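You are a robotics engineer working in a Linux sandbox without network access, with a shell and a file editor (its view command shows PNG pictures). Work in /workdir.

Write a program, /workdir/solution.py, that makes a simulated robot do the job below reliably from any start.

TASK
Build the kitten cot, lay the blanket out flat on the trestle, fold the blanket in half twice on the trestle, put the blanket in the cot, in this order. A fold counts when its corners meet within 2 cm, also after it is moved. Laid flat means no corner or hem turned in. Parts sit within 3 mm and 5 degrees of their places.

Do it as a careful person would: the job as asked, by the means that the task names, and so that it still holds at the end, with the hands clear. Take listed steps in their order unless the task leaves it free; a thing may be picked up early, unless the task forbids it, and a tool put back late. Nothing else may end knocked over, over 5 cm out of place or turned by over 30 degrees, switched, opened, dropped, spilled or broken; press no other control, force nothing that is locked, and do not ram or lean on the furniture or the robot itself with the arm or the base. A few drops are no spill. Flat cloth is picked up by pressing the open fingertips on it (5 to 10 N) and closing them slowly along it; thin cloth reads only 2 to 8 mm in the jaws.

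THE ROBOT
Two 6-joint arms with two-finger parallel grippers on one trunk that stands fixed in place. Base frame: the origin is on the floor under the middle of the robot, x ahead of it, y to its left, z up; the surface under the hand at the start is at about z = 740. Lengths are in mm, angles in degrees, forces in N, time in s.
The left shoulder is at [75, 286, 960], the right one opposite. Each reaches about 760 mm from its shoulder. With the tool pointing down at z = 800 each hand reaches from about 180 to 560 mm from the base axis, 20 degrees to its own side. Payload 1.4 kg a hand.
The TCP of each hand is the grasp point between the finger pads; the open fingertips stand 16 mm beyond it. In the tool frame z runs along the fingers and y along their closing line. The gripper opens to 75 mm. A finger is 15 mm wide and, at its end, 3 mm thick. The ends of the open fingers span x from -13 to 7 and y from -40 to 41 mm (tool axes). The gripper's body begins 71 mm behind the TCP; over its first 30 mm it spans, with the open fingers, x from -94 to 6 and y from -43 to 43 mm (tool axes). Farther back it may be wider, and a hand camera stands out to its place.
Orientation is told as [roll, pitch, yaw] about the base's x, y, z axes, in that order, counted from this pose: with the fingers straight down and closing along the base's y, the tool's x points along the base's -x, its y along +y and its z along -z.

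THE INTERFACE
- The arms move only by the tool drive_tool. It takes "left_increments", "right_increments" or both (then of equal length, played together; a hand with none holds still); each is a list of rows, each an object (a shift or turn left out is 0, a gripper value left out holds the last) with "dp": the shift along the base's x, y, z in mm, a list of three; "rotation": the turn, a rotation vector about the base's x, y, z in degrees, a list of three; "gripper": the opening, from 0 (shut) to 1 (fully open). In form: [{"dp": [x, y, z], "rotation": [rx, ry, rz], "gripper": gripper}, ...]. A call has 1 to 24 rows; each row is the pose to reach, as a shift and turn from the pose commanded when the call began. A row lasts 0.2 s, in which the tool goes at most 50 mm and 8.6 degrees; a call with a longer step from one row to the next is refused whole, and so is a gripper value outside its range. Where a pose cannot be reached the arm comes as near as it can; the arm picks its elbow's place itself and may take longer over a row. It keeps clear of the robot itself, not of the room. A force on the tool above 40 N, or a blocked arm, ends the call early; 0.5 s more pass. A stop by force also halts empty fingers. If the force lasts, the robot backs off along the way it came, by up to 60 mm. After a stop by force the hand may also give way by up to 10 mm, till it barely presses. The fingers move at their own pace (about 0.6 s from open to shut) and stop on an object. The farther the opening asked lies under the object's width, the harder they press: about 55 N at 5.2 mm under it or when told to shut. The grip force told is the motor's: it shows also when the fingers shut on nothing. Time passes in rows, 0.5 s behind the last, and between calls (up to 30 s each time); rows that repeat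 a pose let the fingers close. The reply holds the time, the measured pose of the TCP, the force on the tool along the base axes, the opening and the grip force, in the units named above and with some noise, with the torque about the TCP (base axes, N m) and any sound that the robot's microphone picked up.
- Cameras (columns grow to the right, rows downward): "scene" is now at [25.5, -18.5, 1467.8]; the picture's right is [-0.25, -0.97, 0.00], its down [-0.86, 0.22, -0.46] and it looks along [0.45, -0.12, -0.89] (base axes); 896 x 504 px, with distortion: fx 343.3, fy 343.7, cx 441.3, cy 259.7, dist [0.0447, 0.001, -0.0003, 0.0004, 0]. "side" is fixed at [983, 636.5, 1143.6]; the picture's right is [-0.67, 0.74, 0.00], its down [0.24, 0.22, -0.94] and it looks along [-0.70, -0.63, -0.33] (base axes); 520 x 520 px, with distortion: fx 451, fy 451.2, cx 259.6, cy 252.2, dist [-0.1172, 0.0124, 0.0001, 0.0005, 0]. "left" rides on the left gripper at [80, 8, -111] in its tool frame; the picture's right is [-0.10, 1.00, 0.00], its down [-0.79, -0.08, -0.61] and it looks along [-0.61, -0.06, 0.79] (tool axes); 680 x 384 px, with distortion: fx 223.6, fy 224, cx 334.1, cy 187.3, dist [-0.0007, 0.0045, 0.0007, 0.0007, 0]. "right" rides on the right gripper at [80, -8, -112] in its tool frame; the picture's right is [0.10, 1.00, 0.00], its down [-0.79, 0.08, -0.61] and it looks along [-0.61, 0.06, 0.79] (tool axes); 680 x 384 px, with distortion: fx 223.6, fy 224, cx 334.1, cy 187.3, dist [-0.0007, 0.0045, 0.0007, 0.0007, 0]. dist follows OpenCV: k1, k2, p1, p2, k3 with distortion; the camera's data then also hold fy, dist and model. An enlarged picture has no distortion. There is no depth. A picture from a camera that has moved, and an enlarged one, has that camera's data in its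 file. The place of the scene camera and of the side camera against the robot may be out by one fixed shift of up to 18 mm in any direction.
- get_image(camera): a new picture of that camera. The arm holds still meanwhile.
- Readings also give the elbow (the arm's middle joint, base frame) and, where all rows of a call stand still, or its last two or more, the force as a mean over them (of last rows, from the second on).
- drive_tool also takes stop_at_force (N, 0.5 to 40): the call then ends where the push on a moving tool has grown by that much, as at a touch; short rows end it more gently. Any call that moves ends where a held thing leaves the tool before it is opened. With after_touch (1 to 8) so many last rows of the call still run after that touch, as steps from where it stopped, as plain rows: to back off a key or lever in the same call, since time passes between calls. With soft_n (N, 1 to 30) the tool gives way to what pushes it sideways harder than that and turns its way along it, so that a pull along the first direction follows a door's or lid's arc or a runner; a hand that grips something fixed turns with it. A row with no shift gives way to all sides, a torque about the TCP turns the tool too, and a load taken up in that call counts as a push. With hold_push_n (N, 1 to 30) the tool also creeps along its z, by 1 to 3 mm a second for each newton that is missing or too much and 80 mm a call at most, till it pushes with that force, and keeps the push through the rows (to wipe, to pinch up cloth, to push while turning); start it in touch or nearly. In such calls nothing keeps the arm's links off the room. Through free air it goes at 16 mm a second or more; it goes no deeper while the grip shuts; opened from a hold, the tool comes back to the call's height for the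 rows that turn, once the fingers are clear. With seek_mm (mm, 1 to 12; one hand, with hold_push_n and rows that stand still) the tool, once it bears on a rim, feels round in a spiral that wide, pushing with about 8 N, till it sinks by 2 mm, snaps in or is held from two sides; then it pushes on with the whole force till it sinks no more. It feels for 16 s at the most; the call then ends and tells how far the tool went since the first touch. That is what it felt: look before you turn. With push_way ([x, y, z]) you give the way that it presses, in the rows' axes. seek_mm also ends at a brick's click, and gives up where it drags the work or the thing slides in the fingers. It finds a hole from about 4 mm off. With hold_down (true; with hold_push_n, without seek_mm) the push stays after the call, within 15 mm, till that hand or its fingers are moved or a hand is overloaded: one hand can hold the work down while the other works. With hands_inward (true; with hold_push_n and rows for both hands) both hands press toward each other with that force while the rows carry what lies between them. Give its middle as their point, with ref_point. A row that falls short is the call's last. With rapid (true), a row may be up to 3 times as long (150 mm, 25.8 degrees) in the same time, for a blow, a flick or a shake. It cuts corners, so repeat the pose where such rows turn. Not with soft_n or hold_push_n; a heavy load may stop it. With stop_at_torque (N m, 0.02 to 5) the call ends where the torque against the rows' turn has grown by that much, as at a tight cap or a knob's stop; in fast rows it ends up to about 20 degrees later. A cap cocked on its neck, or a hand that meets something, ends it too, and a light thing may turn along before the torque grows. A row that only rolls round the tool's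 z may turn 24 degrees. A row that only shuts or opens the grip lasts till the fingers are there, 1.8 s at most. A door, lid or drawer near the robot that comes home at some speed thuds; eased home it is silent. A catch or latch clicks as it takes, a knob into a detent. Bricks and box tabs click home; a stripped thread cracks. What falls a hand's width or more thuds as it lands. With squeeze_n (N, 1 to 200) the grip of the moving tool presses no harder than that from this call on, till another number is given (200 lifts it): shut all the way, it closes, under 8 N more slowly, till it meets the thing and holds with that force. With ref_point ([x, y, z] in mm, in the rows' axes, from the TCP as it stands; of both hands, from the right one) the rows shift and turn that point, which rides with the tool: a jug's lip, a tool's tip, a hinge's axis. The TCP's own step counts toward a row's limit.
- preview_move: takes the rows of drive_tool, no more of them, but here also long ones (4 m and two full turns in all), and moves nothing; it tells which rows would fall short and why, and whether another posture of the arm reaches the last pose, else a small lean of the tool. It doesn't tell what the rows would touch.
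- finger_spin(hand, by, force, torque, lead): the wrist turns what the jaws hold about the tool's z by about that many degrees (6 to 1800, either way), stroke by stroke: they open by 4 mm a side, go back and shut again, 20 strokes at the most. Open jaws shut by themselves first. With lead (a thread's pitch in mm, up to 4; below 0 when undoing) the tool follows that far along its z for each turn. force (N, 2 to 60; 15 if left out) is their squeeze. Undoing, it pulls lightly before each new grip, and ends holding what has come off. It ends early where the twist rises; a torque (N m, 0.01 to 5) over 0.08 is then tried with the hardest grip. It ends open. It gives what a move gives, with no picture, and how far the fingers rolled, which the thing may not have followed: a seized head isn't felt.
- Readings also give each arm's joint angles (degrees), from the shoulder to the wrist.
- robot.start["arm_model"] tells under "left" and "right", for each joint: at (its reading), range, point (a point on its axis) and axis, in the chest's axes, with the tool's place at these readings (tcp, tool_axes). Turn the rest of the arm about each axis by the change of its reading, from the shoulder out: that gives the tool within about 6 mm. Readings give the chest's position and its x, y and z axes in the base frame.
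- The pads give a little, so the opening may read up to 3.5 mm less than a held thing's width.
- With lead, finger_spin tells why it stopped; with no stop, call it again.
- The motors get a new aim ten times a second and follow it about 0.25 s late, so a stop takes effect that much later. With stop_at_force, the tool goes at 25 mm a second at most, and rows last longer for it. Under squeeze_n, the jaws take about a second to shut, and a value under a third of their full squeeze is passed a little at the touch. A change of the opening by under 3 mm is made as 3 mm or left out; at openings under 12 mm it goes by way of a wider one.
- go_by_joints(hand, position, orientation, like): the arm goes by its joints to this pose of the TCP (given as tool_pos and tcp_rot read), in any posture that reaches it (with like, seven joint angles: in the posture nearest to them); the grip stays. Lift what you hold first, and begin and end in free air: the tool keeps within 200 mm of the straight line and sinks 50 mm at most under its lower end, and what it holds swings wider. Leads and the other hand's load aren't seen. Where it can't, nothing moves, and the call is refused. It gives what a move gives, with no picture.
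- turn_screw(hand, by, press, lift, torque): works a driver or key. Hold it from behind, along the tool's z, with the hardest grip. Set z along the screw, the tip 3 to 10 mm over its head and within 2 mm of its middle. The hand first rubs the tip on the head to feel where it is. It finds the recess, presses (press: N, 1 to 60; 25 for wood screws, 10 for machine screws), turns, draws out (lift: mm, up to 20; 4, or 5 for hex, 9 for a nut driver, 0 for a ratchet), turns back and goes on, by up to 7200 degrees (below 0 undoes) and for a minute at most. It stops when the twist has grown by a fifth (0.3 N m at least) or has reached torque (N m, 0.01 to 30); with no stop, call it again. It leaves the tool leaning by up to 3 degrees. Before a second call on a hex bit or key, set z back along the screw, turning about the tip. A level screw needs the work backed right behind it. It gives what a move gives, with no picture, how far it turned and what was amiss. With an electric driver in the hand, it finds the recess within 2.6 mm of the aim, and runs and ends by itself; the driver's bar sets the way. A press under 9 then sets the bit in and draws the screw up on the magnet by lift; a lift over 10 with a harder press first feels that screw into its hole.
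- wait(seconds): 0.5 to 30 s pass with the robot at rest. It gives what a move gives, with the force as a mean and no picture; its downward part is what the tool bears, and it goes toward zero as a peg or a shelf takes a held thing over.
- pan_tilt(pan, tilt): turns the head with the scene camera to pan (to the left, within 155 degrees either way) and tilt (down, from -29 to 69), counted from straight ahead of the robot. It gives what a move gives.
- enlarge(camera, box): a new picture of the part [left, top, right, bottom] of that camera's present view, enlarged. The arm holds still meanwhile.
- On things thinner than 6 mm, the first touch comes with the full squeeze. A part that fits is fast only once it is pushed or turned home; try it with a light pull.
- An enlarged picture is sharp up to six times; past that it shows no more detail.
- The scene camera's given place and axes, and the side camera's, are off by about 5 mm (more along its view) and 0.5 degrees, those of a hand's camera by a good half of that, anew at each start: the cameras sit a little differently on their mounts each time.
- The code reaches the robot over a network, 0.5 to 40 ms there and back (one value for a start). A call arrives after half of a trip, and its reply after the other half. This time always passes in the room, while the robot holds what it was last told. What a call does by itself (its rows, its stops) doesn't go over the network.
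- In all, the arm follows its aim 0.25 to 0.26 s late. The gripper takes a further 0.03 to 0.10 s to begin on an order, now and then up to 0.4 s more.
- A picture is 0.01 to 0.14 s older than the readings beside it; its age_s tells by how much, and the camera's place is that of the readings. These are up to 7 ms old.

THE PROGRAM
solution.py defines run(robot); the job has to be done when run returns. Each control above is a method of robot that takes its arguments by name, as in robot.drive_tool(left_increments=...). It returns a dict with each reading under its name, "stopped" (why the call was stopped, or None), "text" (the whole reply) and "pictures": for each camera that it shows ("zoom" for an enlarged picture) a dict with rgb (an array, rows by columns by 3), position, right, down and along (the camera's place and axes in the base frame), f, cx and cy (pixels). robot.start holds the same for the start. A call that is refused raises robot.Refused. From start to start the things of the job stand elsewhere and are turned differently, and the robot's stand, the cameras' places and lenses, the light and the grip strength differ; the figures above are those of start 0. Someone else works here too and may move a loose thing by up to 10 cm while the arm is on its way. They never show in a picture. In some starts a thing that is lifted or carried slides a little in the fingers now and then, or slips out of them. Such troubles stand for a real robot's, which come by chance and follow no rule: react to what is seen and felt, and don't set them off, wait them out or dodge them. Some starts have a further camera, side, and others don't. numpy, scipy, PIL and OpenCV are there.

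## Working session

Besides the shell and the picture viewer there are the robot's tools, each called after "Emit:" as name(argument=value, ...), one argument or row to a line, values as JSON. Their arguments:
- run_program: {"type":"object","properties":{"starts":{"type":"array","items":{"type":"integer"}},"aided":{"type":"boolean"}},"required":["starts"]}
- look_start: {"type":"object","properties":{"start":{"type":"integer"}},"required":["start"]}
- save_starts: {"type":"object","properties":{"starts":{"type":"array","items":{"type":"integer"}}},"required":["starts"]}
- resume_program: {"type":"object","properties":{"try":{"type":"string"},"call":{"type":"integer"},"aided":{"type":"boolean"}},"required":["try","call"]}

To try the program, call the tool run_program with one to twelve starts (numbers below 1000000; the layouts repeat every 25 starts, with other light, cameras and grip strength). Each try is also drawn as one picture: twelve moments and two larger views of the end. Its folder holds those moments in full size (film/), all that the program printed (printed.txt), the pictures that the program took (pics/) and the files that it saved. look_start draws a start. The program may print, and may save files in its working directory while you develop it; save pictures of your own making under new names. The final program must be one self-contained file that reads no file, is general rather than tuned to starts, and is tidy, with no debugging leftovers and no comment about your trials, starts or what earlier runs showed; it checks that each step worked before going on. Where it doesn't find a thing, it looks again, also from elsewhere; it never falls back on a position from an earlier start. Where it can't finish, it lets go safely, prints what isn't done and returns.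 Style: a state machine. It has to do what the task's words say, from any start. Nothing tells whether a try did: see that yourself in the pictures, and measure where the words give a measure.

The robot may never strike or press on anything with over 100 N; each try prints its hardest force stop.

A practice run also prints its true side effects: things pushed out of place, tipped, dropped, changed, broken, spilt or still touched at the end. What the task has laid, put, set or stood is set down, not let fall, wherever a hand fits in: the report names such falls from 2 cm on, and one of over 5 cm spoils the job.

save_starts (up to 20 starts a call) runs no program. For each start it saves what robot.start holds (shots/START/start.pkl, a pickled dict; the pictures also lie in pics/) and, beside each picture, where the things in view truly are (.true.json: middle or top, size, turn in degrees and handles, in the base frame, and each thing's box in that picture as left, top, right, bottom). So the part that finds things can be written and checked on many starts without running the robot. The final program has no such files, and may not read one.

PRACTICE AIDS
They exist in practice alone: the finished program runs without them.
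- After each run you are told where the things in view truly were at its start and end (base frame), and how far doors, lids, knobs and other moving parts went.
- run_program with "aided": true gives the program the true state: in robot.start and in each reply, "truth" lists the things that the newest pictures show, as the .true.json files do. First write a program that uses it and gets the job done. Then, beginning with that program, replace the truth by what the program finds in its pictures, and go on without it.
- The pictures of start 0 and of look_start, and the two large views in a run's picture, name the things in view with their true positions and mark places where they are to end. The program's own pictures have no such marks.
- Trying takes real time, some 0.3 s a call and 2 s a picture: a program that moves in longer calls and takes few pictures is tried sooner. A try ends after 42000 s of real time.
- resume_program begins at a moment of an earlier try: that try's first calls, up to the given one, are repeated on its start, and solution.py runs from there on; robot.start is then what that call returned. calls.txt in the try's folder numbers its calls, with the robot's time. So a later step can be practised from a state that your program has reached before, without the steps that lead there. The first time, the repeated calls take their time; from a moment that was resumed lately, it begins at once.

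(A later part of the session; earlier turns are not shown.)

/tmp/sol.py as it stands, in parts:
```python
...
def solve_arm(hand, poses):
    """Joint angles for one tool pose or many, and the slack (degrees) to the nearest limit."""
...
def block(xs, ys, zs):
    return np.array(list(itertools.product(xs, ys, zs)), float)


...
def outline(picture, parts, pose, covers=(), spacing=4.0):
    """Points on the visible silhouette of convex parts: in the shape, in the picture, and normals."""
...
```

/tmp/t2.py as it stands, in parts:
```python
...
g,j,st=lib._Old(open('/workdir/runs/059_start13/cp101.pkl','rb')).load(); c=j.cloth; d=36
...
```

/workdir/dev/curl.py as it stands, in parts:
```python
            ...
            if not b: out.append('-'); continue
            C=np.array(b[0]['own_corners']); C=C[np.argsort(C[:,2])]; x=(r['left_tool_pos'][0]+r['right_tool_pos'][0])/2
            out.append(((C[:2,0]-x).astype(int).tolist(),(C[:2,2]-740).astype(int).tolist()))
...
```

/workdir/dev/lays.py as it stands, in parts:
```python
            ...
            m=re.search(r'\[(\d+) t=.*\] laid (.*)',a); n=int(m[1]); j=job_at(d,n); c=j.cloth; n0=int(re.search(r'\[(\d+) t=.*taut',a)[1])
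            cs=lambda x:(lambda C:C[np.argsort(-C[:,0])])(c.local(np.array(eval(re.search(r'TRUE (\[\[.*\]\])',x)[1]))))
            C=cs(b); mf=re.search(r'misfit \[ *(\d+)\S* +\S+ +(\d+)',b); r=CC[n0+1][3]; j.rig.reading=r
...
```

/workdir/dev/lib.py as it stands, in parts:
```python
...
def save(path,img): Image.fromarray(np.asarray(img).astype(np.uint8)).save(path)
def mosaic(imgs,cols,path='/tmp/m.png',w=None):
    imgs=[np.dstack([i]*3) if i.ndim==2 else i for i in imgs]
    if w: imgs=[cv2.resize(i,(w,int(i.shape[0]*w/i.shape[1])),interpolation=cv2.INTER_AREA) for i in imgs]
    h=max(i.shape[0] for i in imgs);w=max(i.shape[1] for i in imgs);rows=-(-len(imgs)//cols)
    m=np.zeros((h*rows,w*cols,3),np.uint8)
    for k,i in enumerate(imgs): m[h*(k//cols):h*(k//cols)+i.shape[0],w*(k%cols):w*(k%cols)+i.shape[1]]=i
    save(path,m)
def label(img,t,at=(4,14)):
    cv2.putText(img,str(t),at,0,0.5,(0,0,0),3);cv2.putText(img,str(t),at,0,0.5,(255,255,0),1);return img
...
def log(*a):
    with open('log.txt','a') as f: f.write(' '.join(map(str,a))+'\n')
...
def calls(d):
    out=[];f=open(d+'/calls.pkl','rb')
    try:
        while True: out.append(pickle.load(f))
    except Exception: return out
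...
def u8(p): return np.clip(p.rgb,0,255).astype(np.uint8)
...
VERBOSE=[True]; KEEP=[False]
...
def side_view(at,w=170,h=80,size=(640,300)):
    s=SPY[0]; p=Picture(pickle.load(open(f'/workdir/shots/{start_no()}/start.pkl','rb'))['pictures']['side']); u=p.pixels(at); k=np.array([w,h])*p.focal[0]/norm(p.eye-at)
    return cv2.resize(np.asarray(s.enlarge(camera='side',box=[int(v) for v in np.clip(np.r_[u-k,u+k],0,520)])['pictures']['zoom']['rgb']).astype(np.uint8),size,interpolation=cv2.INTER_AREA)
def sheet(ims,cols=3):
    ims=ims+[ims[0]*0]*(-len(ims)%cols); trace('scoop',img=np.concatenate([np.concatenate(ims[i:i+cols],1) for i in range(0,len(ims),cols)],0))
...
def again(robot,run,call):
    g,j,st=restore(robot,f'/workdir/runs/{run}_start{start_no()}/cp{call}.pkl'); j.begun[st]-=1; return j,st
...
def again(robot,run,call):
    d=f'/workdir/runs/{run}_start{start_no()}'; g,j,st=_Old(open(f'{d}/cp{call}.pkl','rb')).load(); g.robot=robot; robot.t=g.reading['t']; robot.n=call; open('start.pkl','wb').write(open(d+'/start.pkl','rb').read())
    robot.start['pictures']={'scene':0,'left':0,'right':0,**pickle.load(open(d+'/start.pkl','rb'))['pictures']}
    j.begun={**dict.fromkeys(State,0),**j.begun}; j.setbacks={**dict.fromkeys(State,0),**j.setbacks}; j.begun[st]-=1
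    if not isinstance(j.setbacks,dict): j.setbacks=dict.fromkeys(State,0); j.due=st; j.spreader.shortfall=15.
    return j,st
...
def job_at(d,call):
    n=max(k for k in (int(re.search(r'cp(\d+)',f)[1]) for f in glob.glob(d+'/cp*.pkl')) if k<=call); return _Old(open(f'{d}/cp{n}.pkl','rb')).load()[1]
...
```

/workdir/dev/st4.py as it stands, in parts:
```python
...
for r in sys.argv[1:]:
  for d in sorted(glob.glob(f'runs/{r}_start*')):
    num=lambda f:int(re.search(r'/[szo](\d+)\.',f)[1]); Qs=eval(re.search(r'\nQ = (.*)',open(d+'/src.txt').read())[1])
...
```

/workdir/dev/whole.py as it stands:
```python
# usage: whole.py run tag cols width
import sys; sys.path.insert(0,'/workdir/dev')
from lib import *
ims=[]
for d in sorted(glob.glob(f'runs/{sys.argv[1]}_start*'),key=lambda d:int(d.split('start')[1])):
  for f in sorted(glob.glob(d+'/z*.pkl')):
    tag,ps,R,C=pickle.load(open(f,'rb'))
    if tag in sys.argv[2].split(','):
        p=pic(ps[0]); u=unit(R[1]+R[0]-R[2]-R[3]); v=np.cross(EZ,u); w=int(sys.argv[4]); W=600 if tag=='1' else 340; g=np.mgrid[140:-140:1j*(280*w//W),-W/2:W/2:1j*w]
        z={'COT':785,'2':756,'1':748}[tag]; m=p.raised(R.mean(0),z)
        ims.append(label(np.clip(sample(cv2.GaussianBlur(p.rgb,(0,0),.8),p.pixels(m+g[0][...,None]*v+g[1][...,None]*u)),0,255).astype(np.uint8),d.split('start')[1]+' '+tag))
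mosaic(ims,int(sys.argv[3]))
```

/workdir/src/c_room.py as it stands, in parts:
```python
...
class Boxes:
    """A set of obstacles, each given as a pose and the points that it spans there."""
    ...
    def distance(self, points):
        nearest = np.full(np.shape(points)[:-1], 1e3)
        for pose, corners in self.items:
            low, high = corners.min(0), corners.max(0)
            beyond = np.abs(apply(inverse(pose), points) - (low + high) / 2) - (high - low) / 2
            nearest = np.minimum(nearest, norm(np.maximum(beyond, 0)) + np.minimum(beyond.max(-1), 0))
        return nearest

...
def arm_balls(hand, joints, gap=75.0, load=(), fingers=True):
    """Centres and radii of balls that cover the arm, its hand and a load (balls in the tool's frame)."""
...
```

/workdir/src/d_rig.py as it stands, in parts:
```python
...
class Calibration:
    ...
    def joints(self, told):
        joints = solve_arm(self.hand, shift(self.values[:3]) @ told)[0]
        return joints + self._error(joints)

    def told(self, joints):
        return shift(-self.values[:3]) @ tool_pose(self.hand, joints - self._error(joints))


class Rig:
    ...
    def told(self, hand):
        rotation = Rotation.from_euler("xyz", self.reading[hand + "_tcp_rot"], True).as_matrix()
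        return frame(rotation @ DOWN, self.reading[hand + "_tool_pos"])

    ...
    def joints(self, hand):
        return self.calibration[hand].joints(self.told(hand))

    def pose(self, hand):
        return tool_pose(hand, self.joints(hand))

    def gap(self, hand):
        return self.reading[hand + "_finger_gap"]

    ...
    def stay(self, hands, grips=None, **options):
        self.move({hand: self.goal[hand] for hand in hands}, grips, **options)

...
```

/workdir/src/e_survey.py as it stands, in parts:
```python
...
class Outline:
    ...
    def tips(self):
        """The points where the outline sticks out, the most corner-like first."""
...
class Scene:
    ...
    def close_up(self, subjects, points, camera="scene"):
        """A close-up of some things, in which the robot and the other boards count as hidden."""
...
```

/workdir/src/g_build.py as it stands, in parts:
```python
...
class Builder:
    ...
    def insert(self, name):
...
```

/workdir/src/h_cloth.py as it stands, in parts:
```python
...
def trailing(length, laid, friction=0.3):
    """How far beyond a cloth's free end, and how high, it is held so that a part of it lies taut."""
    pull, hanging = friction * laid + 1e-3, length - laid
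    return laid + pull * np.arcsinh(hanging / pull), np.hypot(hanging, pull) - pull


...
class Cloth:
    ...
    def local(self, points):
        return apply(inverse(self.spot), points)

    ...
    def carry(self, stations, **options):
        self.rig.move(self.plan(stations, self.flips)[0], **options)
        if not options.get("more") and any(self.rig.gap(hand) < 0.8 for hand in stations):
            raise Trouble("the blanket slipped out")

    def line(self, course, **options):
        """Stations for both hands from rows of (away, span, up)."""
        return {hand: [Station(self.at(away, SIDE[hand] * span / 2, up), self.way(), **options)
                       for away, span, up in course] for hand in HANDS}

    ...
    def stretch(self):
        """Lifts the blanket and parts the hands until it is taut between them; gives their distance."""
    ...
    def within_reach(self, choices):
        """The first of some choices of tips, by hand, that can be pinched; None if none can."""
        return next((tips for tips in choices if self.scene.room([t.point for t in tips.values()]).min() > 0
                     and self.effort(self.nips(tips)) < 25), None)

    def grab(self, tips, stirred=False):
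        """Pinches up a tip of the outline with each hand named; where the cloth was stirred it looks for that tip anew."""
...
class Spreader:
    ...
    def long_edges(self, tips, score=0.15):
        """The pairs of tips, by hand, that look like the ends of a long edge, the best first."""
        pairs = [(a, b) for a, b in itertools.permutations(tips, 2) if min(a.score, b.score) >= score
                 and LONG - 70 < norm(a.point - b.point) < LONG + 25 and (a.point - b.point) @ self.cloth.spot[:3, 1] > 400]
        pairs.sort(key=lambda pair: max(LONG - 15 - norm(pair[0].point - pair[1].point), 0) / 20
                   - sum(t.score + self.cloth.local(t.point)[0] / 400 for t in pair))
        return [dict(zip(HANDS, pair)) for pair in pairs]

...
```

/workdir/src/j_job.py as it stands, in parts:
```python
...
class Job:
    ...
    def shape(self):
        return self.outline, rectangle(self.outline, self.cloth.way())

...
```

View /tmp/m.png

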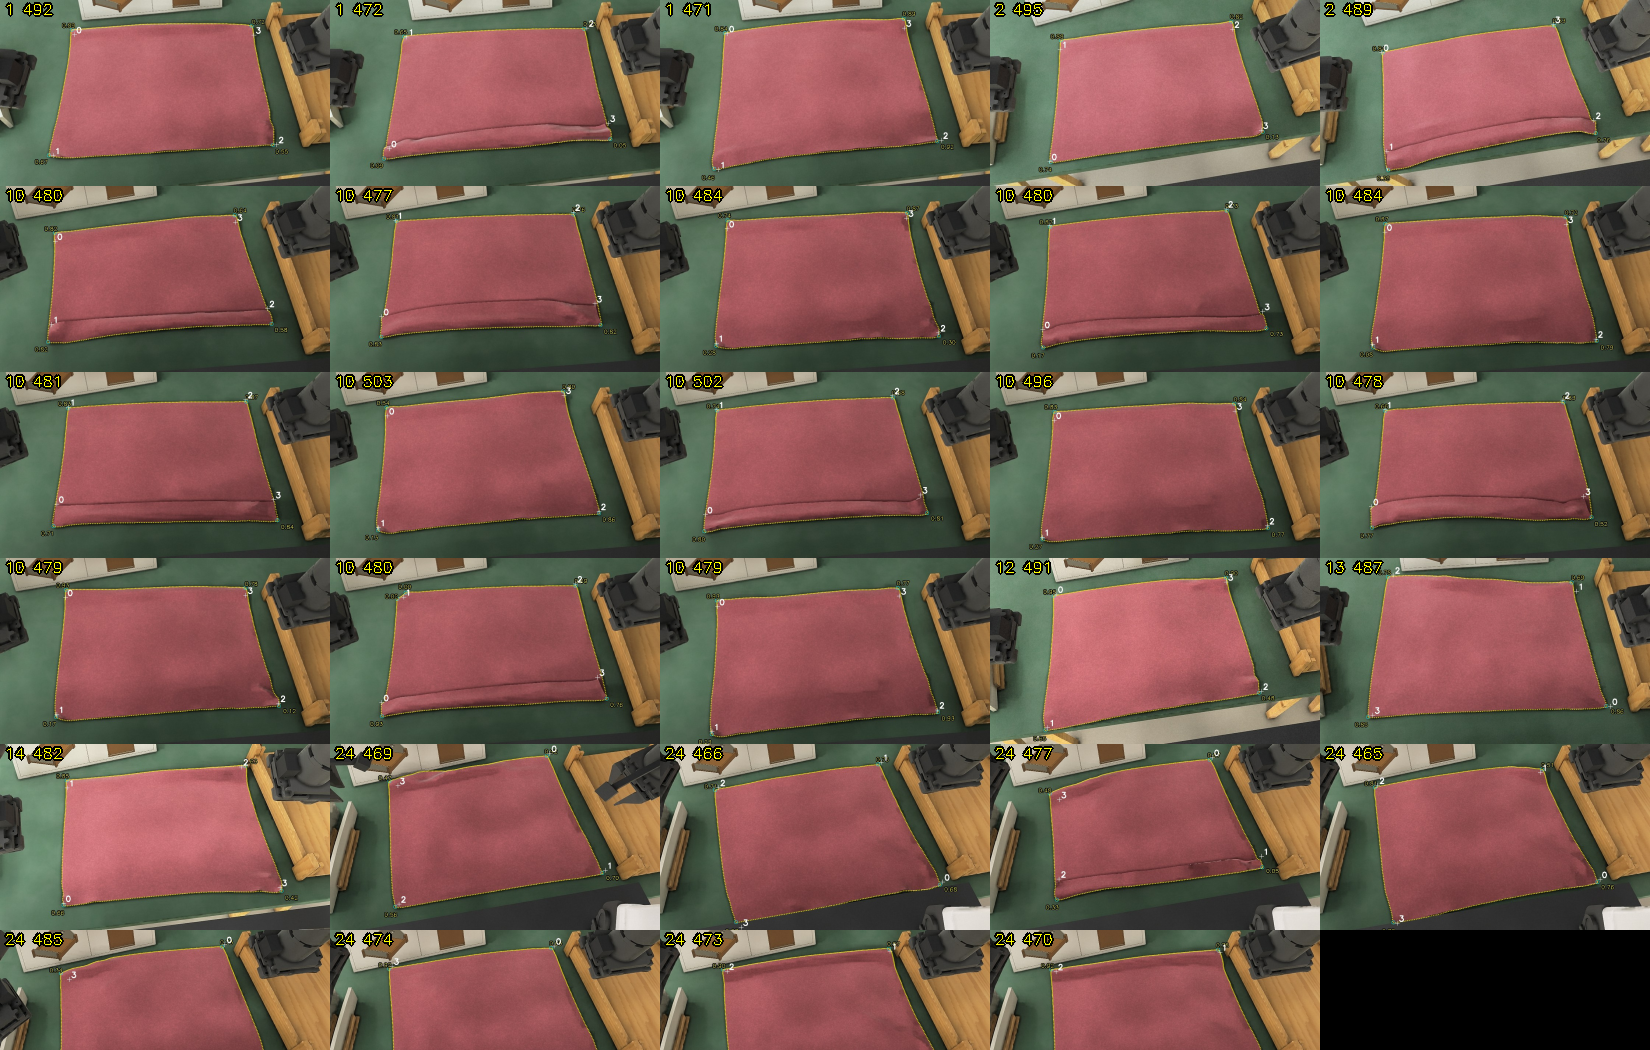

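```bash
cd /workdir && rm -f /tmp/m.png && cat > solution.py <<'E'
import sys; sys.path.insert(0,'/workdir/dev')
from lib import *
@guard
def run(robot):
    VERBOSE[0]=False
    j,st=again(robot,'123',93); c=j.cloth; rig=c.rig; sp=j.spreader; ims=[]
    def see(tag,at):
        C=c.local(np.array(robot.T['blanket']['own_corners'],float)); log(tag,C[np.argsort(C[:,2])[:2]].astype(int).tolist(),[c.local(tip(rig.pose(h))).astype(int).tolist() for h in HANDS])
        ims.append(label(side_view(c.at(*at),330,200,(560,340)),tag)); ims.append(cv2.resize(u8(rig.close_up(c.at(*at)+block((-150,150),(-290,290),[0]),0)),(560,340),interpolation=cv2.INTER_AREA))
    try:
        c.grab(c.within_reach(sp.long_edges(j.outline.tips(),0)[:5])); span=c.stretch(); hanging=np.interp(span,(400,440,520,620),(500,352,391,320)); w=span+12
        rig.stay(HANDS,rows=8); see('hang',(0,0,150))
        c.carry(c.line([(150,w,hanging+50)]),pace=.3); rig.stay(HANDS,bias=rig.sag(HANDS,.7),rows=4)
        c.carry(c.line([(100,w,hanging+5),(0,w,hanging-30),(-80,w,hanging-90)]),pace=.8); see('drag',(50,0,100))
        c.carry(c.line([(0,w,hanging-40),(100,w,hanging+20),(205,w,hanging+25)]),pace=.3); rig.stay(HANDS,bias=rig.sag(HANDS,.7),rows=4); see('far',(200,0,100))
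        c.carry(c.line([(205-b,w,u) for b,u in (trailing(hanging,s*hanging,.2) for s in (.01,.1,.3,.45))]),pace=.4); see('laid',(100,0,100))
    finally: sheet(ims,4)
E
```

```text
(no output)
```

Emit:
resume_program(
  try="123_start10",
  call=93,
  aided=true,
)

```text
start 10: the program ran to its end; ended at 220 s after 24 calls; force stops 0; side effects: kb blanket is still touched; picture: runs/124_start10/film.png
truly, at the start (base frame, mm): headboard middle [463.0, 463.0, 820.0], turned -6.0 degrees; footboard middle [457.0, 413.0, 781.0], turned -6.0 degrees; blanket middle [383.0, -77.0, 764.0], its own corners [[328.0, -23.0, 744.0], [468.0, 27.0, 755.0], [359.0, -96.0, 789.0], [228.0, -168.0, 743.0]], 23% lying open; trestle top [530.0, 0.0, 740.0], turned -90.0 degrees; cot top [385.0, -420.0, 768.0], turned -90.0 degrees; board rack middle [460.0, 438.0, 753.0], turned -6.0 degrees; kitten cot middle [385.0, -420.0, 782.0], turned -90.0 degrees
truly, at the end (base frame, mm): headboard middle [463.0, 463.0, 820.0], turned -6.0 degrees; footboard middle [457.0, 413.0, 781.0], turned -6.0 degrees; blanket middle [480.0, -51.0, 797.0], its own corners [[629.0, 214.0, 743.0], [413.0, 158.0, 910.0], [405.0, -308.0, 908.0], [640.0, -299.0, 743.0]], 63% lying open; trestle top [530.0, 0.0, 740.0], turned -90.0 degrees; cot top [383.0, -522.0, 768.0], turned -91.0 degrees; kitten cot middle [383.0, -522.0, 782.0], turned -91.0 degrees; board rack middle [460.0, 438.0, 753.0], turned -6.0 degrees; cot leaflet middle [752.0, 137.0, 873.0], turned -82.0 degrees
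```

```bash
cd /workdir && d=$(ls -td runs/*/ | head -1) && echo $d && cut -c1-200 $d/log.txt | tail -8 && python3 -c "
from PIL import Image; import glob
i=Image.open(glob.glob('$d/*scoop.jpg')[0]); i.resize((1800,i.height*1800//i.width)).save('/tmp/m.png')"
```

```text
runs/124_start10/
[95 t=187.6 r=8] pressed [(array([-1.9,  0.1, -0.1]), array([ 0.4, -0.3, -0.9])), (array([-2.5,  0.1, -5.3]), array([ 0.2,  0.1, -1. ]))] 
[99 t=191.7 r=28] pinched [('l', 4.3, array([ 6,  7, 37])), ('r', 2.5, array([ 8, -7, 37]))] CORNER [[-3, 10, -2]] CORNER [[-1, 0, 0]] d001_pinched.jpg
[101 t=196.9 r=51] taut 504.23 480.83 
hang [[-18, -223, 55], [-52, 276, 69]] [[0, 242, 422], [0, -238, 418]]
drag [[13, 260, 3], [71, -232, 3]] [[-66, 237, 285], [-71, -237, 283]]
far [[201, -230, 28], [208, 275, 42]] [[205, 237, 393], [207, -237, 389]]
laid [[191, 281, 3], [204, -231, 3]] [[-28, 234, 175], [-35, -238, 172]]
[117 t=219.5 r=144] scoop d002_scoop.jpg
```

View /tmp/m.png

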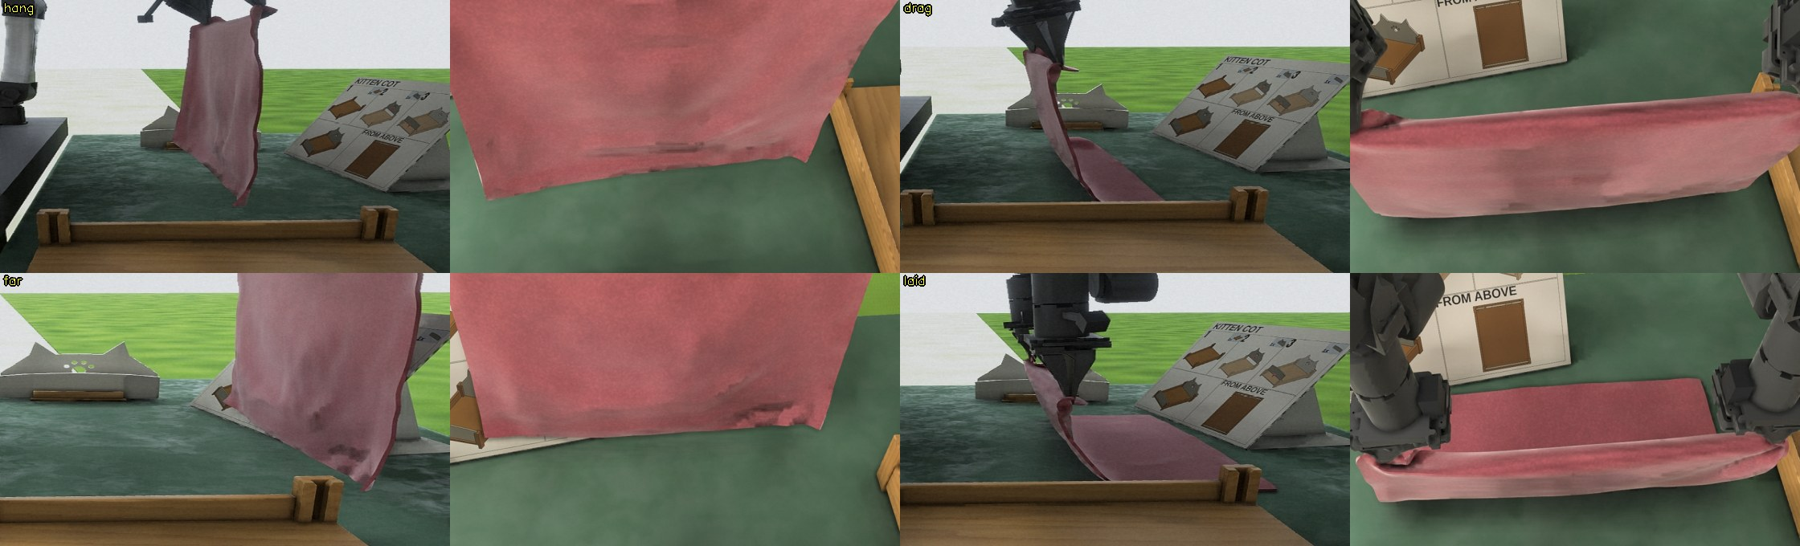

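```bash
cd /workdir && rm -f /tmp/m.png && cat > dev/trades.py <<'E'
# pictures on which a trade was decided
import sys; sys.path.insert(0,'/workdir/dev')
from lib import *
ims=[]
for s in sys.argv[2:]:
    d=f'runs/{sys.argv[1]}_start{s}'; span=f=None
    for l in open(d+'/log.txt'):
        if 'taut' in l: span=re.search(r'taut \S+ (\d+)',l)[1]
        if '_blanket.jpg' in l: f=re.search(r'd\d+_blanket.jpg',l)[0]
        m=re.search(r'\[(\d+) t.*trade (\w)\w+ \[ *(\d+)\S* +(-?\d+).*\] (\S+)',l)
        if m or 'no corner' in l:
            i=np.array(Image.open(d+'/'+f)); ims.append(label(cv2.resize(i,(360,i.shape[0]*360//i.shape[1]),interpolation=cv2.INTER_AREA),' '.join([s,span]+list(m.groups()[1:] if m else ['none']))))
mosaic(ims[:25],5)
E
python3 dev/trades.py 123 0 9
```

```text
(no output)
```

View /tmp/m.png

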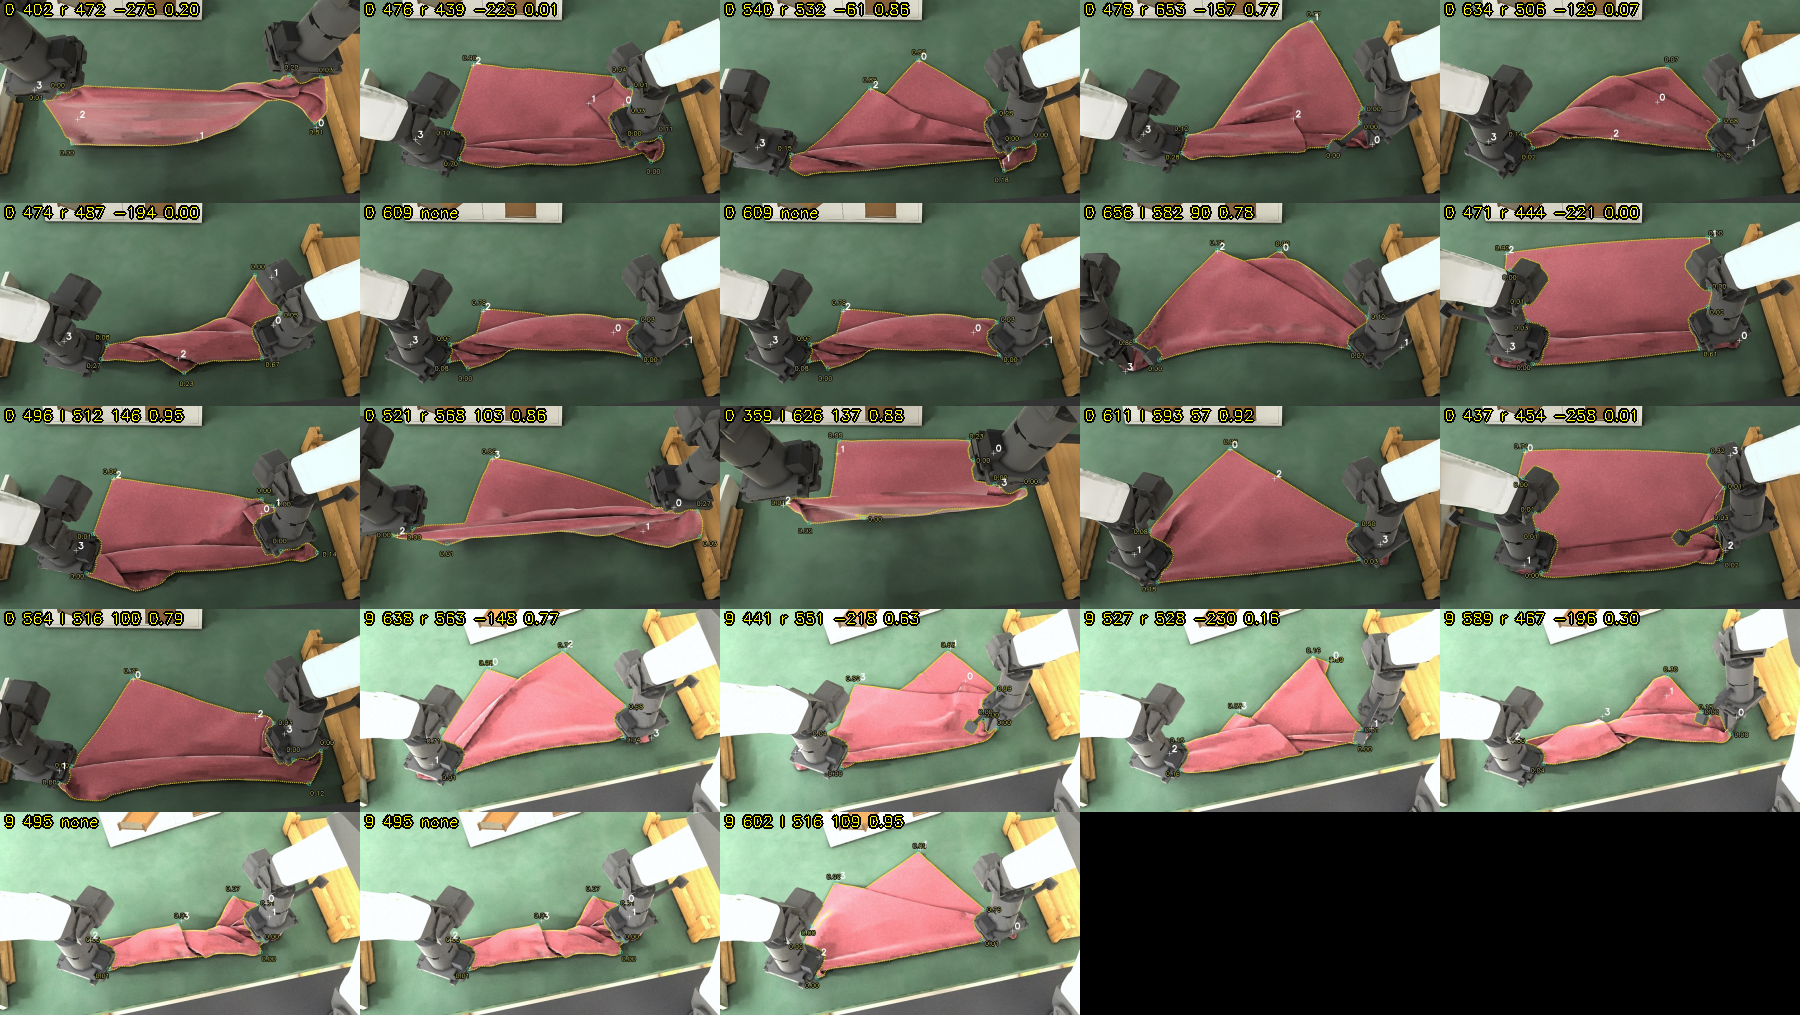

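```bash
cd /workdir && cat dev/why_reach.py; for s in 10 24; do grep -hE -B2 -A12 "STATE FOLD_ONCE" runs/123_start$s/log.txt | grep -E "checkpoint|TROUBLE|#|fold |pressed" | cut -c1-210 | uniq | head -24; grep -h -B8 "STATE FOLD_ONCE" runs/123_start$s/log.txt | grep -o "TRUE.*\]\]"; done; python3 dev/why_reach.py 123_start10 87 | cut -c1-220
```

```text
import sys; sys.path.insert(0,'/workdir/dev')
from lib import *
import lib
from lib import _Old
_pp=lib.plan_paths
def pp(rig,st,boxes,*a):
    r=_pp(rig,st,boxes,*a)
    if not np.isfinite(r[0]):
        for h,row in st.items(): print(h,[(s.point.astype(int).tolist(),[len(s.options(rig,h,boxes,f)[0]) for f in(0,1)]) for s in row])
    return r
lib.plan_paths=pp
d=f'runs/{sys.argv[1]}'; g,j,st=_Old(open(f'{d}/cp{sys.argv[2]}.pkl','rb')).load(); r=Ideal(); r.P=dict(g.sent); g.robot=r; j.cloth.pinning=False
sc=j.scene; print(st.name,'cot',sc.cot[:2,3],'rack',sc.rack[:2,3],'leaf',sc.leaflet[:2,3],heading(sc.leaflet[:3,0]),'table',sc.table[:2,3]); print(j.shape()[1])
try: getattr(j,st.name.lower())()
except Exception as e: print(repr(e))
checkpoint 87
[87 t=174.3 r=739] fold {'left': 1, 'right': -1} {'left': array([631.2, 155.6, 740. ]), 'right': array([ 591.5, -360.9,  740. ])} 
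Could not fold the blanket in half: the blanket is out of reach.
TROUBLE the blanket is out of reach [('fold_once', 164), ('fold_once', 235), ('fold', 217), ('take', 156), ('pinch', 162), ('plan', 128)]
checkpoint 89
checkpoint 90
[90 t=178.1 r=743] fold {'left': 1, 'right': -1} {'left': array([631.4, 155.5, 740. ]), 'right': array([ 591.8, -361. ,  740. ])} 
Could not fold the blanket in half: the blanket is out of reach.
TROUBLE the blanket is out of reach [('fold_once', 164), ('fold_once', 235), ('fold', 217), ('take', 156), ('pinch', 162), ('plan', 128)]
checkpoint 92
checkpoint 93
[95 t=187.8 r=758] pressed [(array([-2.8, -2.5, -0.5]), array([ 0.4, -0.3, -0.9])), (array([-3.3,  0.8, -5.5]), array([ 0.2,  0.1, -1. ]))] 
TRUE [[287, 154, 768], [636, 153, 743], [603, -360, 743], [286, -285, 749]]
TRUE [[245, 185, 743], [635, 155, 743], [599, -361, 743], [208, -309, 755]]
TRUE [[245, 185, 743], [635, 155, 743], [599, -361, 743], [208, -309, 755]]
checkpoint 206
[206 t=424.3 r=1817] fold {'left': 1, 'right': -1} {'left': array([568.9, 104.8, 740. ]), 'right': array([ 578.2, -412.1,  740. ])} 
Could not fold the blanket in half: the blanket is out of reach.
TROUBLE the blanket is out of reach [('fold_once', 164), ('fold_once', 235), ('fold', 217), ('take', 156), ('pinch', 162), ('plan', 128)]
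checkpoint 208
checkpoint 209
[209 t=428.1 r=1821] fold {'left': 1, 'right': -1} {'left': array([568.8, 104.7, 740. ]), 'right': array([ 578.3, -412.3,  740. ])} 
Could not fold the blanket in half: the blanket is out of reach.
TROUBLE the blanket is out of reach [('fold_once', 164), ('fold_once', 235), ('fold', 217), ('take', 156), ('pinch', 162), ('plan', 128)]
checkpoint 211
checkpoint 212
[214 t=437.3 r=1833] pressed [(array([-0.5,  2.2, -0.6]), array([ 0.3, -0.2, -0.9])), (array([-1.1,  0.2,  1.5]), array([ 0.2,  0.1, -1. ]))] 
checkpoint 263
[263 t=531.7 r=2194] fold {'left': 1, 'right': -1} {'left': array([588.1,  99.5, 740. ]), 'right': array([ 589.8, -419.3,  740. ])} 
   # 264 drive_tool 536.5 ["stopped in row 18 (right hand): the arm was blocked (arm near the robot's body); the commanded pose is now the measured one"]
Could not fold the blanket in half: stopped in row 18 (right hand): the arm was blocked (arm near the robot's body); the commanded pose is now the measured one.
TROUBLE stopped in row 18 (right hand): the arm was blocked (arm near the robot's body); the commanded pose is now the measured one [('fold_once', 164), ('fold_once', 235), ('fold', 217), ('take', 156), ('pinch
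checkpoint 268
checkpoint 270
[270 t=544.2 r=2206] fold {'left': 1, 'right': -1} {'left': array([588.3,  99.4, 740. ]), 'right': array([ 589.9, -419.3,  740. ])} 
   # 271 drive_tool 548.5 ["stopped in row 15 (right hand): the arm was blocked (arm near the robot's body); the commanded pose is now the measured one"]
Could not fold the blanket in half: stopped in row 15 (right hand): the arm was blocked (arm near the robot's body); the commanded pose is now the measured one.
TROUBLE stopped in row 15 (right hand): the arm was blocked (arm near the robot's body); the commanded pose is now the measured one [('fold_once', 164), ('fold_once', 235), ('fold', 217), ('take', 156), ('pinch
checkpoint 275
TRUE [[262, -425, 757], [590, -419, 743], [573, 99, 743], [270, 59, 749]]
TRUE [[197, -433, 745], [585, -423, 743], [574, 95, 743], [181, 67, 743]]
TRUE [[197, -433, 745], [585, -423, 743], [574, 95, 743], [181, 67, 743]]
TRUE [[596, -427, 743], [271, -430, 751], [261, 63, 752], [594, 88, 743]]
TRUE [[596, -427, 743], [207, -439, 750], [200, 68, 750], [593, 88, 743]]
TRUE [[596, -427, 743], [207, -439, 750], [200, 68, 750], [593, 88, 743]]
TRUE [[609, -418, 743], [262, -438, 758], [260, 62, 752], [586, 96, 743]]
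TRUE [[604, -415, 743], [212, -414, 752], [200, 91, 752], [584, 99, 743]]
TRUE [[604, -415, 743], [212, -414, 752], [200, 91, 752], [584, 99, 743]]
FOLD_ONCE cot [ 376.  -520.6] rack [455.6 436.2] leaf [659.3 126.1] -83.03222613555583 table [524.8   3.2]
[[ 199.4 -315.7  740. ]
 [ 591.5 -360.9  740. ]
 [ 631.2  155.6  740. ]
 [ 240.9  191.7  740. ]]
fold {'left': 1, 'right': -1} {'left': array([631.2, 155.6, 740. ]), 'right': array([ 591.5, -360.9,  740. ])}
left [([268, 157, 825], [150, 231]), ([268, 157, 742], [81, 160]), ([268, 157, 742], [169, 189]), ([278, 169, 950], [498, 411]), ([288, 168, 923], [459, 426]), ([456, 155, 834], [599, 468]), ([516, 149, 757], [443, 177])
right [([233, -287, 825], [58, 42]), ([233, -287, 742], [0, 0]), ([233, -287, 742], [13, 29]), ([240, -301, 950], [381, 411]), ([250, -302, 923], [353, 373]), ([420, -325, 834], [486, 572]), ([480, -331, 757], [85, 275])
Trouble('the blanket is out of reach')
```

```bash
cd /workdir && cat src/c_room.py && sed -n '/^class Tip/,/^class Scene/p' src/e_survey.py
```

```text
# ---------------------------------------------------------------- clearances

class Boxes:
    """A set of obstacles, each given as a pose and the points that it spans there."""

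    def __init__(self, items):
        self.items = list(items)

    def __add__(self, other):
        return Boxes(self.items + other.items)

    def distance(self, points):
        nearest = np.full(np.shape(points)[:-1], 1e3)
        for pose, corners in self.items:
            low, high = corners.min(0), corners.max(0)
            beyond = np.abs(apply(inverse(pose), points) - (low + high) / 2) - (high - low) / 2
            nearest = np.minimum(nearest, norm(np.maximum(beyond, 0)) + np.minimum(beyond.max(-1), 0))
        return nearest

    def solids(self):
        return [apply(pose, corners) for pose, corners in self.items]


BEAM = block((-100, 160), (-402, 402), (840, 900))
BODY = [block((-100, 168), (-412, 412), (826, 910)), block((-90, 0), (-45, 45), (0, 1600)), block((-90, 80), (-80, 100), (1430, 1600))]
TABLE_TOP = Boxes([(np.eye(4), block((-2000, 2000), (-2000, 2000), (0, TABLE_Z)))])
FINGER_BALLS = np.array([(0, 2, 11, 5), (-5, 3, -2, 8), (-5, 6, -24, 11), (-28, 5, -20, 9),
                         (-8, 11, -48, 14), (-45, 11, -46, 14), (-82, 11, -52, 14)], float)
HAND_BALLS = np.array([(-15, 25, -78, 22), (-15, -25, -78, 22), (-73, 25, -80, 25), (-73, -25, -80, 25),
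                       (-44, 0, -115, 34), (-50, 0, -166, 44), (86, 0, -120, 22), (40, 0, -120, 12)], float)
LINK_BALLS = np.array([(0, 0.25, 0, 36), (0, 0.45, 0, 36), (0, 0.65, 0, 38), (0, 0.83, 0, 43), (1, 0, 0, 48),
                       (1, 0.14, 30, 48), (1, 0.28, 48, 52), (1, 0.47, 35, 40), (1, 0.65, 22, 33),
                       (1, 0.82, 11, 33), (2, 0, 0, 45), (2, 0.85, 45, 34)])


def hand_balls(gap):
    return np.concatenate([HAND_BALLS] + [(FINGER_BALLS + (0, gap / 2, 0, 0)) * (1, s, 1, 1) for s in (-1, 1)])


def arm_balls(hand, joints, gap=75.0, load=(), fingers=True):
    """Centres and radii of balls that cover the arm, its hand and a load (balls in the tool's frame)."""
    points, pose = arm_points(hand, joints)
    local = np.r_[hand_balls(gap) if fingers else HAND_BALLS, np.reshape(load, (-1, 4))]
    link, share = LINK_BALLS[:, 0].astype(int), LINK_BALLS[:, 1:2]
    spans = np.diff(points, axis=-2)[..., link, :]
    crooks = np.cross(unit(spans), about(2, np.radians(joints[..., :1]))[..., 1])
    centres = points[..., link, :] + share * spans + LINK_BALLS[:, 2:3] * crooks
    return np.concatenate([centres, apply(pose, local[:, :3])], -2), np.r_[LINK_BALLS[:, 3], local[:, 3]]


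def clearance(balls, boxes):
    return (boxes.distance(balls[0]) - balls[1]).min(-1)


def between(first, second):
    """The least distance between two sets of balls."""
    distances = norm(first[0][..., :, None, :] - second[0][..., None, :, :])
    return (distances - first[1][:, None] - second[1]).min((-1, -2))


def sight(eye, points, balls):
    """For each point, by how much the line of sight to it passes the balls."""
    rays, centres = unit(points - eye), balls[0] - eye
    along = np.clip(rays @ np.swapaxes(centres, -1, -2), 40, norm(points - eye)[..., None])
    return (norm(centres[..., None, :, :] - along[..., None] * rays[..., None, :]) - balls[1]).min(-1)


def shade(picture, balls, grow=0.0):
    """The pixels that balls hide."""
    mask = np.zeros(picture.size[::-1], np.uint8)
    ahead = (balls[0] - picture.eye) @ picture.pose[:3, 2] > balls[1] + grow + 10
    for centre, radius in zip(balls[0][ahead], balls[1][ahead]):
        ray = unit(centre - picture.eye)
        across = unit(np.cross(ray, picture.pose[:3, 0] + 0.01))
        rim = Rotation.from_rotvec(np.outer(np.arange(12) * np.pi / 6, ray)).apply(across * (radius + grow))
        cv2.fillConvexPoly(mask, hull_of(picture, centre + rim)[1].astype(np.int32), 1)
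    return mask.view(bool)
class Tip:
    """A point of an outline, with the two edges that meet there and how much it looks like a true corner."""

    def __init__(self, points, index):
        self.index, self.point = index, points[index]
        arms = [points[(index + way * np.arange(2, 16)) % len(points)] for way in (1, -1)]
        self.edges = unit([arm[-4:].mean(0) - arm[:4].mean(0) for arm in arms])
        self.inward = heading(self.edges.sum(0))
        self.angle = np.degrees(np.arccos(self.edges[0] @ self.edges[1]))
        self.bow = max(np.abs(np.cross(edge, arm - arm.mean(0))[:, 2]).max() for edge, arm in zip(self.edges, arms))
        self.score = np.exp(-((self.angle - 88) / 22) ** 2 - (self.bow / 1.5) ** 2)


def turning(points, span):
    """By how many degrees a closed line turns left over a span of points on either side."""
    before, after = points - np.roll(points, span, 0), np.roll(points, -span, 0) - points
    return np.degrees(np.arctan2(np.cross(before, after)[:, 2], (before * after).sum(1)))


def enclosed(points):
    return np.cross(points, np.roll(points, -1, 0))[:, 2].sum() / 2


class Scene:
```

```bash
cd /workdir && cat > dev/blocked.py <<'E'
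import sys; sys.path.insert(0,'/workdir/dev')
from lib import *
for d in [d for r in sys.argv[1:] for d in glob.glob(f'runs/{r}*')]:
  for n,name,k,r,_ in calls(d):
    t=[l for l in r['text'].split('\n') if "robot's body" in l or 'out of reach' in l]
    if t and 'left_tool_pos' in r:
        j=job_at(d,n); g=j.rig; g.reading=r; print(d,n,t[0][:200])
        for h in HANDS:
            if h not in t[0]: continue
            q=solve_arm(h,g.told(h))[0]; c,rad=arm_balls(h,q,g.gap(h)); D=Boxes([(np.eye(4),BEAM)]).distance(c)-rad; i=np.argmin(D)
            print('  ',h,'tcp',r[h+'_tool_pos'],'z',g.told(h)[:3,2],'x',g.told(h)[:3,0],'q',q,'slack',solve_arm(h,g.told(h))[1],'ball',i,c[i],D[i].round(),'cal',g.calibration[h].values[:3], 'true',(j.scene.body.distance(arm_balls(h,g.joints(h),g.gap(h))[0])-rad).min().round())
E
python3 dev/blocked.py 123_ 121_ 2>&1 | cut -c1-260; sed -n '/def travel/,/^def dense/p' src/d_rig.py
```

```text
runs/123_start24 98 right hand out of reach, approached as far as the arm can: row 5 (row 5: the arm would meet the robot's body; short by 6.0 mm and 1.0 degrees)
   right tcp [236.5, -398.3, 755.3] z [ 0.1 -0.5 -0.9] x [-0.3  0.8 -0.5] q [-16.8   9.1 158.8  -0.8 -26.2 -50.2] slack 16.17286977902876 ball 18 [ 200.8 -270.2  819.4] 24.0 cal [-21.6   6.9   1.4] true 10.0
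runs/123_start24 264 stopped in row 18 (right hand): the arm was blocked (arm near the robot's body); the commanded pose is now the measured one
   right tcp [206.1, -402.1, 802.7] z [-0.2 -0.3 -0.9] x [-0.  -1.   0.3] q [ -5.3   7.1 150.1  35.5 -16.   91.4] slack 24.857531826271924 ball 32 [ 178.4 -344.3  843. ] 4.0 cal [-21.6   6.9   1.4] true 1.0
runs/123_start24 271 stopped in row 15 (right hand): the arm was blocked (arm near the robot's body); the commanded pose is now the measured one
   right tcp [205.8, -402.7, 801.3] z [-0.2 -0.3 -0.9] x [-0.  -1.   0.3] q [ -5.5   7.4 150.3  34.9 -16.1  91.2] slack 24.665149520108145 ball 32 [ 178.4 -344.6  841.4] 4.0 cal [-21.6   6.9   1.4] true 1.0
runs/123_start24 313 right hand out of reach, approached as far as the arm can: row 3 (row 3: the arm would meet the robot's body; short by 7.0 mm and 2.0 degrees)
   right tcp [212.4, -376.0, 786.4] z [-0.1 -0.3 -1. ] x [-0.3  0.9 -0.2] q [-21.9   2.4 151.5  25.3 -16.5 -52.8] slack 23.53083855670448 ball 24 [ 181.  -380.1  840.7] 7.0 cal [-21.6   6.9   1.4] true 2.0
runs/123_start24 321 right hand out of reach, approached as far as the arm can: row 1 (row 1: the arm would meet the robot's body; short by 9.0 mm and 0.0 degrees)
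   right tcp [214.2, -375.3, 777.1] z [-0.1 -0.3 -1. ] x [-0.2  0.9 -0.2] q [-22.7   3.2 153.7  20.4 -15.4 -53.5] slack 21.320605365819574 ball 24 [ 180.5 -378.9  830. ] 9.0 cal [-21.6   6.9   1.4] true 2.0
runs/121_start120 494 left hand out of reach, approached as far as the arm can: row 4 (row 4: the arm can't take that pose from this posture; short by 12.0 mm and 0.0 degrees)
   left tcp [628.0, 175.1, 926.7] z [ 0.3 -0.1 -0.9] x [-0.1 -1.   0.1] q [-6.9 66.5 17.6 76.7 -4.1 91.8] slack 0.14565458834078981 ball 0 [140.  290.3 986.3] 50.0 cal [-19.8  -0.3   3.1] true 54.0
runs/121_start118 71 left hand out of reach, approached as far as the arm can: row 6 (row 6: the arm would meet the other arm; short by 21.0 mm and 0.0 degrees)
   left tcp [342.4, 166.9, 942.2] z [ 0.5 -0.7 -0.5] x [-0.7 -0.7  0.2] q [  2.6 -10.7 149.8  -2.7 -44.9  65.1] slack 25.1986025562081 ball 0 [  67.7  300.3 1024.9] 89.0 cal [-11.9  -0.7   0.9] true 78.0
runs/121_start118 74 left hand out of reach, approached as far as the arm can: row 3 (row 3: the arm would meet the other arm; short by 3.0 mm and 0.0 degrees)
   left tcp [339.4, 170.3, 942.9] z [ 0.5 -0.7 -0.5] x [-0.7 -0.7  0.2] q [  3.4 -11.6 149.8  -1.  -45.3  64.1] slack 25.162156660960733 ball 0 [  66.8  300.4 1024.7] 89.0 cal [-11.9  -0.7   0.9] true 78.0
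    def travel(self, goals, boxes, grips=None, **options):
        """Takes hands through free air to poses, together where their ways are clear of each other."""
        openings = {**self.opening, **(grips or {})}
        paths = {hand: self.route(hand, solve_arm(hand, pose)[0], boxes, openings[hand], 26) for hand, pose in goals.items()}
        paths = {hand: path for hand, path in paths.items() if path is not None}
        if not paths:
            raise Trouble("no clear way for the arm")
        if len(paths) == 2:
            gaps = between(*(arm_balls(hand, paths[hand], 75, self.load[hand]) for hand in HANDS))
            if gaps.min() < min(35, gaps[0] - 2, gaps[-1] - 2):
                paths.popitem()
        self.play(paths, grips, bias=unbiased(hand for hand in paths if not len(self.load[hand])), **options)
        if len(paths) < len(goals):
            self.travel({hand: pose for hand, pose in goals.items() if hand not in paths}, boxes, grips, **options)

    def look(self):
        self.view = Picture(self.robot.get_image(camera="scene")["pictures"]["scene"], self.gains, self.correction)
        return self.view

    def close_up(self, points, margin=4, camera="scene"):
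        view, gains, correction = self.view, self.gains, self.correction
        if camera in HANDS:
            view, gains, correction = self.hand_views[camera], 1.0, self.pose(camera) @ inverse(self.told(camera))
            points = apply(inverse(self.pose(camera)), points)
        pixels = view.pixels(points)
        low = np.clip(pixels.min(0) - margin, 0, view.size - 20)
        high = np.clip(pixels.max(0) + margin, low + 20, view.size)
        reply = self.robot.enlarge(camera=camera, box=[int(v) for v in np.r_[low, high]])
        return Picture(reply["pictures"]["zoom"], gains, correction)


def unbiased(hands):
    return {hand: np.zeros(6) for hand in hands}


def dense(poses, steps=STRETCH):
```

```bash
cd /workdir && cat > dev/tr.py <<'E'
# transfer: offsets from the bottom corner, on the trestle / in the cot (along the diagonal outward, across = +u-v) and in the jaws (up the fingers, across)
import sys; sys.path.insert(0,'/workdir/dev')
from lib import *
i=lambda v:str(np.round(v).astype(int).tolist()).replace(' ','')
Rm=np.array([[1,1],[1,-1]])/2**.5
for d in [d for r in sys.argv[1:] for d in sorted(glob.glob(f'runs/{r}_start*'))]:
    CC={c[0]:c[3] for c in calls(d)}; out=[]
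    for l in open(d+'/log.txt'):
        if l.startswith(('FOLD2','FOLDCOT')):
            v=np.array([eval(x) for x in re.findall(r'\[-?\d+, -?\d+, -?\d+\]',l)])[:,:2]@Rm
            if l[4]=='2': out=[d[5:].replace('_start','/'),i(v.T)]
            elif abs(v).max()<60: print(*out,'=>',i(v.T))
        if l.startswith('FOLDV') and out: out[0]+=' '+' '.join(map(str,eval(l[5:]).values()))[:12]
        m=re.match(r'\[(\d+) t.*\] (taken|laid \[\[)',l)
        if m:
            n=max(k for k in CC if k<=int(m[1]) and 'right_tool_pos' in CC[k]); r=CC[n]; R_=Rotation.from_euler('xyz',r['right_tcp_rot'],True).as_matrix()@DOWN
            C=np.array(eval(re.search(r'\[\[.*\]\]',l)[0]),float); v=(C[1:]-C[0])@R_; out.append(i([-v[:,2],v[:,0]]))
E
python3 dev/tr.py 123; rm -f /tmp/m.png; python3 dev/whole.py 123 COT 5 360
```

```text
123/1 corner [[5,-2,-20],[8,-5,-14]] [[28,44,46],[3,2,-19]] [[27,41,46],[4,6,-17]] => [[0,8,1],[13,5,-8]]
123/1 edge [[2,5,-9],[6,-2,8]] [[19,37,24],[5,-3,3]] [[20,36,22],[6,-1,2]] => [[1,8,-7],[24,16,16]]
123/11 edge [[7,-6,-10],[7,-4,-4]] [[4,33,36],[12,-6,-10]] [[5,32,35],[12,-1,-6]] => [[-6,-11,-14],[17,1,-4]]
123/12 edge [[-1,-8,-13],[9,-15,-9]] [[10,22,43],[11,-14,-17]] [[13,20,42],[10,-13,-15]] => [[-7,-15,-19],[23,2,-2]]
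123/13 corner [[7,6,-1],[0,-8,-4]] [[17,34,33],[4,1,0]] [[17,35,34],[3,3,-1]] => [[0,1,-4],[6,3,-7]]
123/13 corner [[4,-5,-16],[11,-6,1]] [[18,37,34],[14,-8,-3]] [[17,37,32],[12,-4,-2]] => [[-4,-9,-17],[28,22,18]]
123/14 edge [[-1,6,-15],[12,-1,-5]] [[10,14,36],[11,2,-10]] [[11,19,38],[11,2,-10]] => [[-11,-4,-15],[32,23,5]]
123/14 edge [[6,9,-17],[9,-1,6]] [[28,40,25],[3,-1,-10]] [[26,38,25],[8,3,-10]] => [[3,7,-12],[8,1,-4]]
123/2 edge [[2,-7,-18],[4,4,-1]] [[4,45,44],[5,4,-8]] [[4,44,43],[4,7,-6]] => [[3,-2,-15],[13,15,-2]]
123/2 corner [[8,2,-7],[9,-11,-4]] [[8,34,33],[10,-10,-6]] [[9,34,32],[12,-8,-3]] => [[4,0,-8],[20,7,2]]
123/5 edge [[-1,-3,-10],[5,0,-4]] [[11,38,37],[4,1,0]] [[12,36,36],[6,6,4]] => [[4,4,1],[4,4,-18]]
123/9 edge [[7,4,-11],[6,-3,10]] [[26,38,27],[7,-4,3]] [[23,37,25],[8,0,7]] => [[13,13,-1],[11,-5,1]]
```

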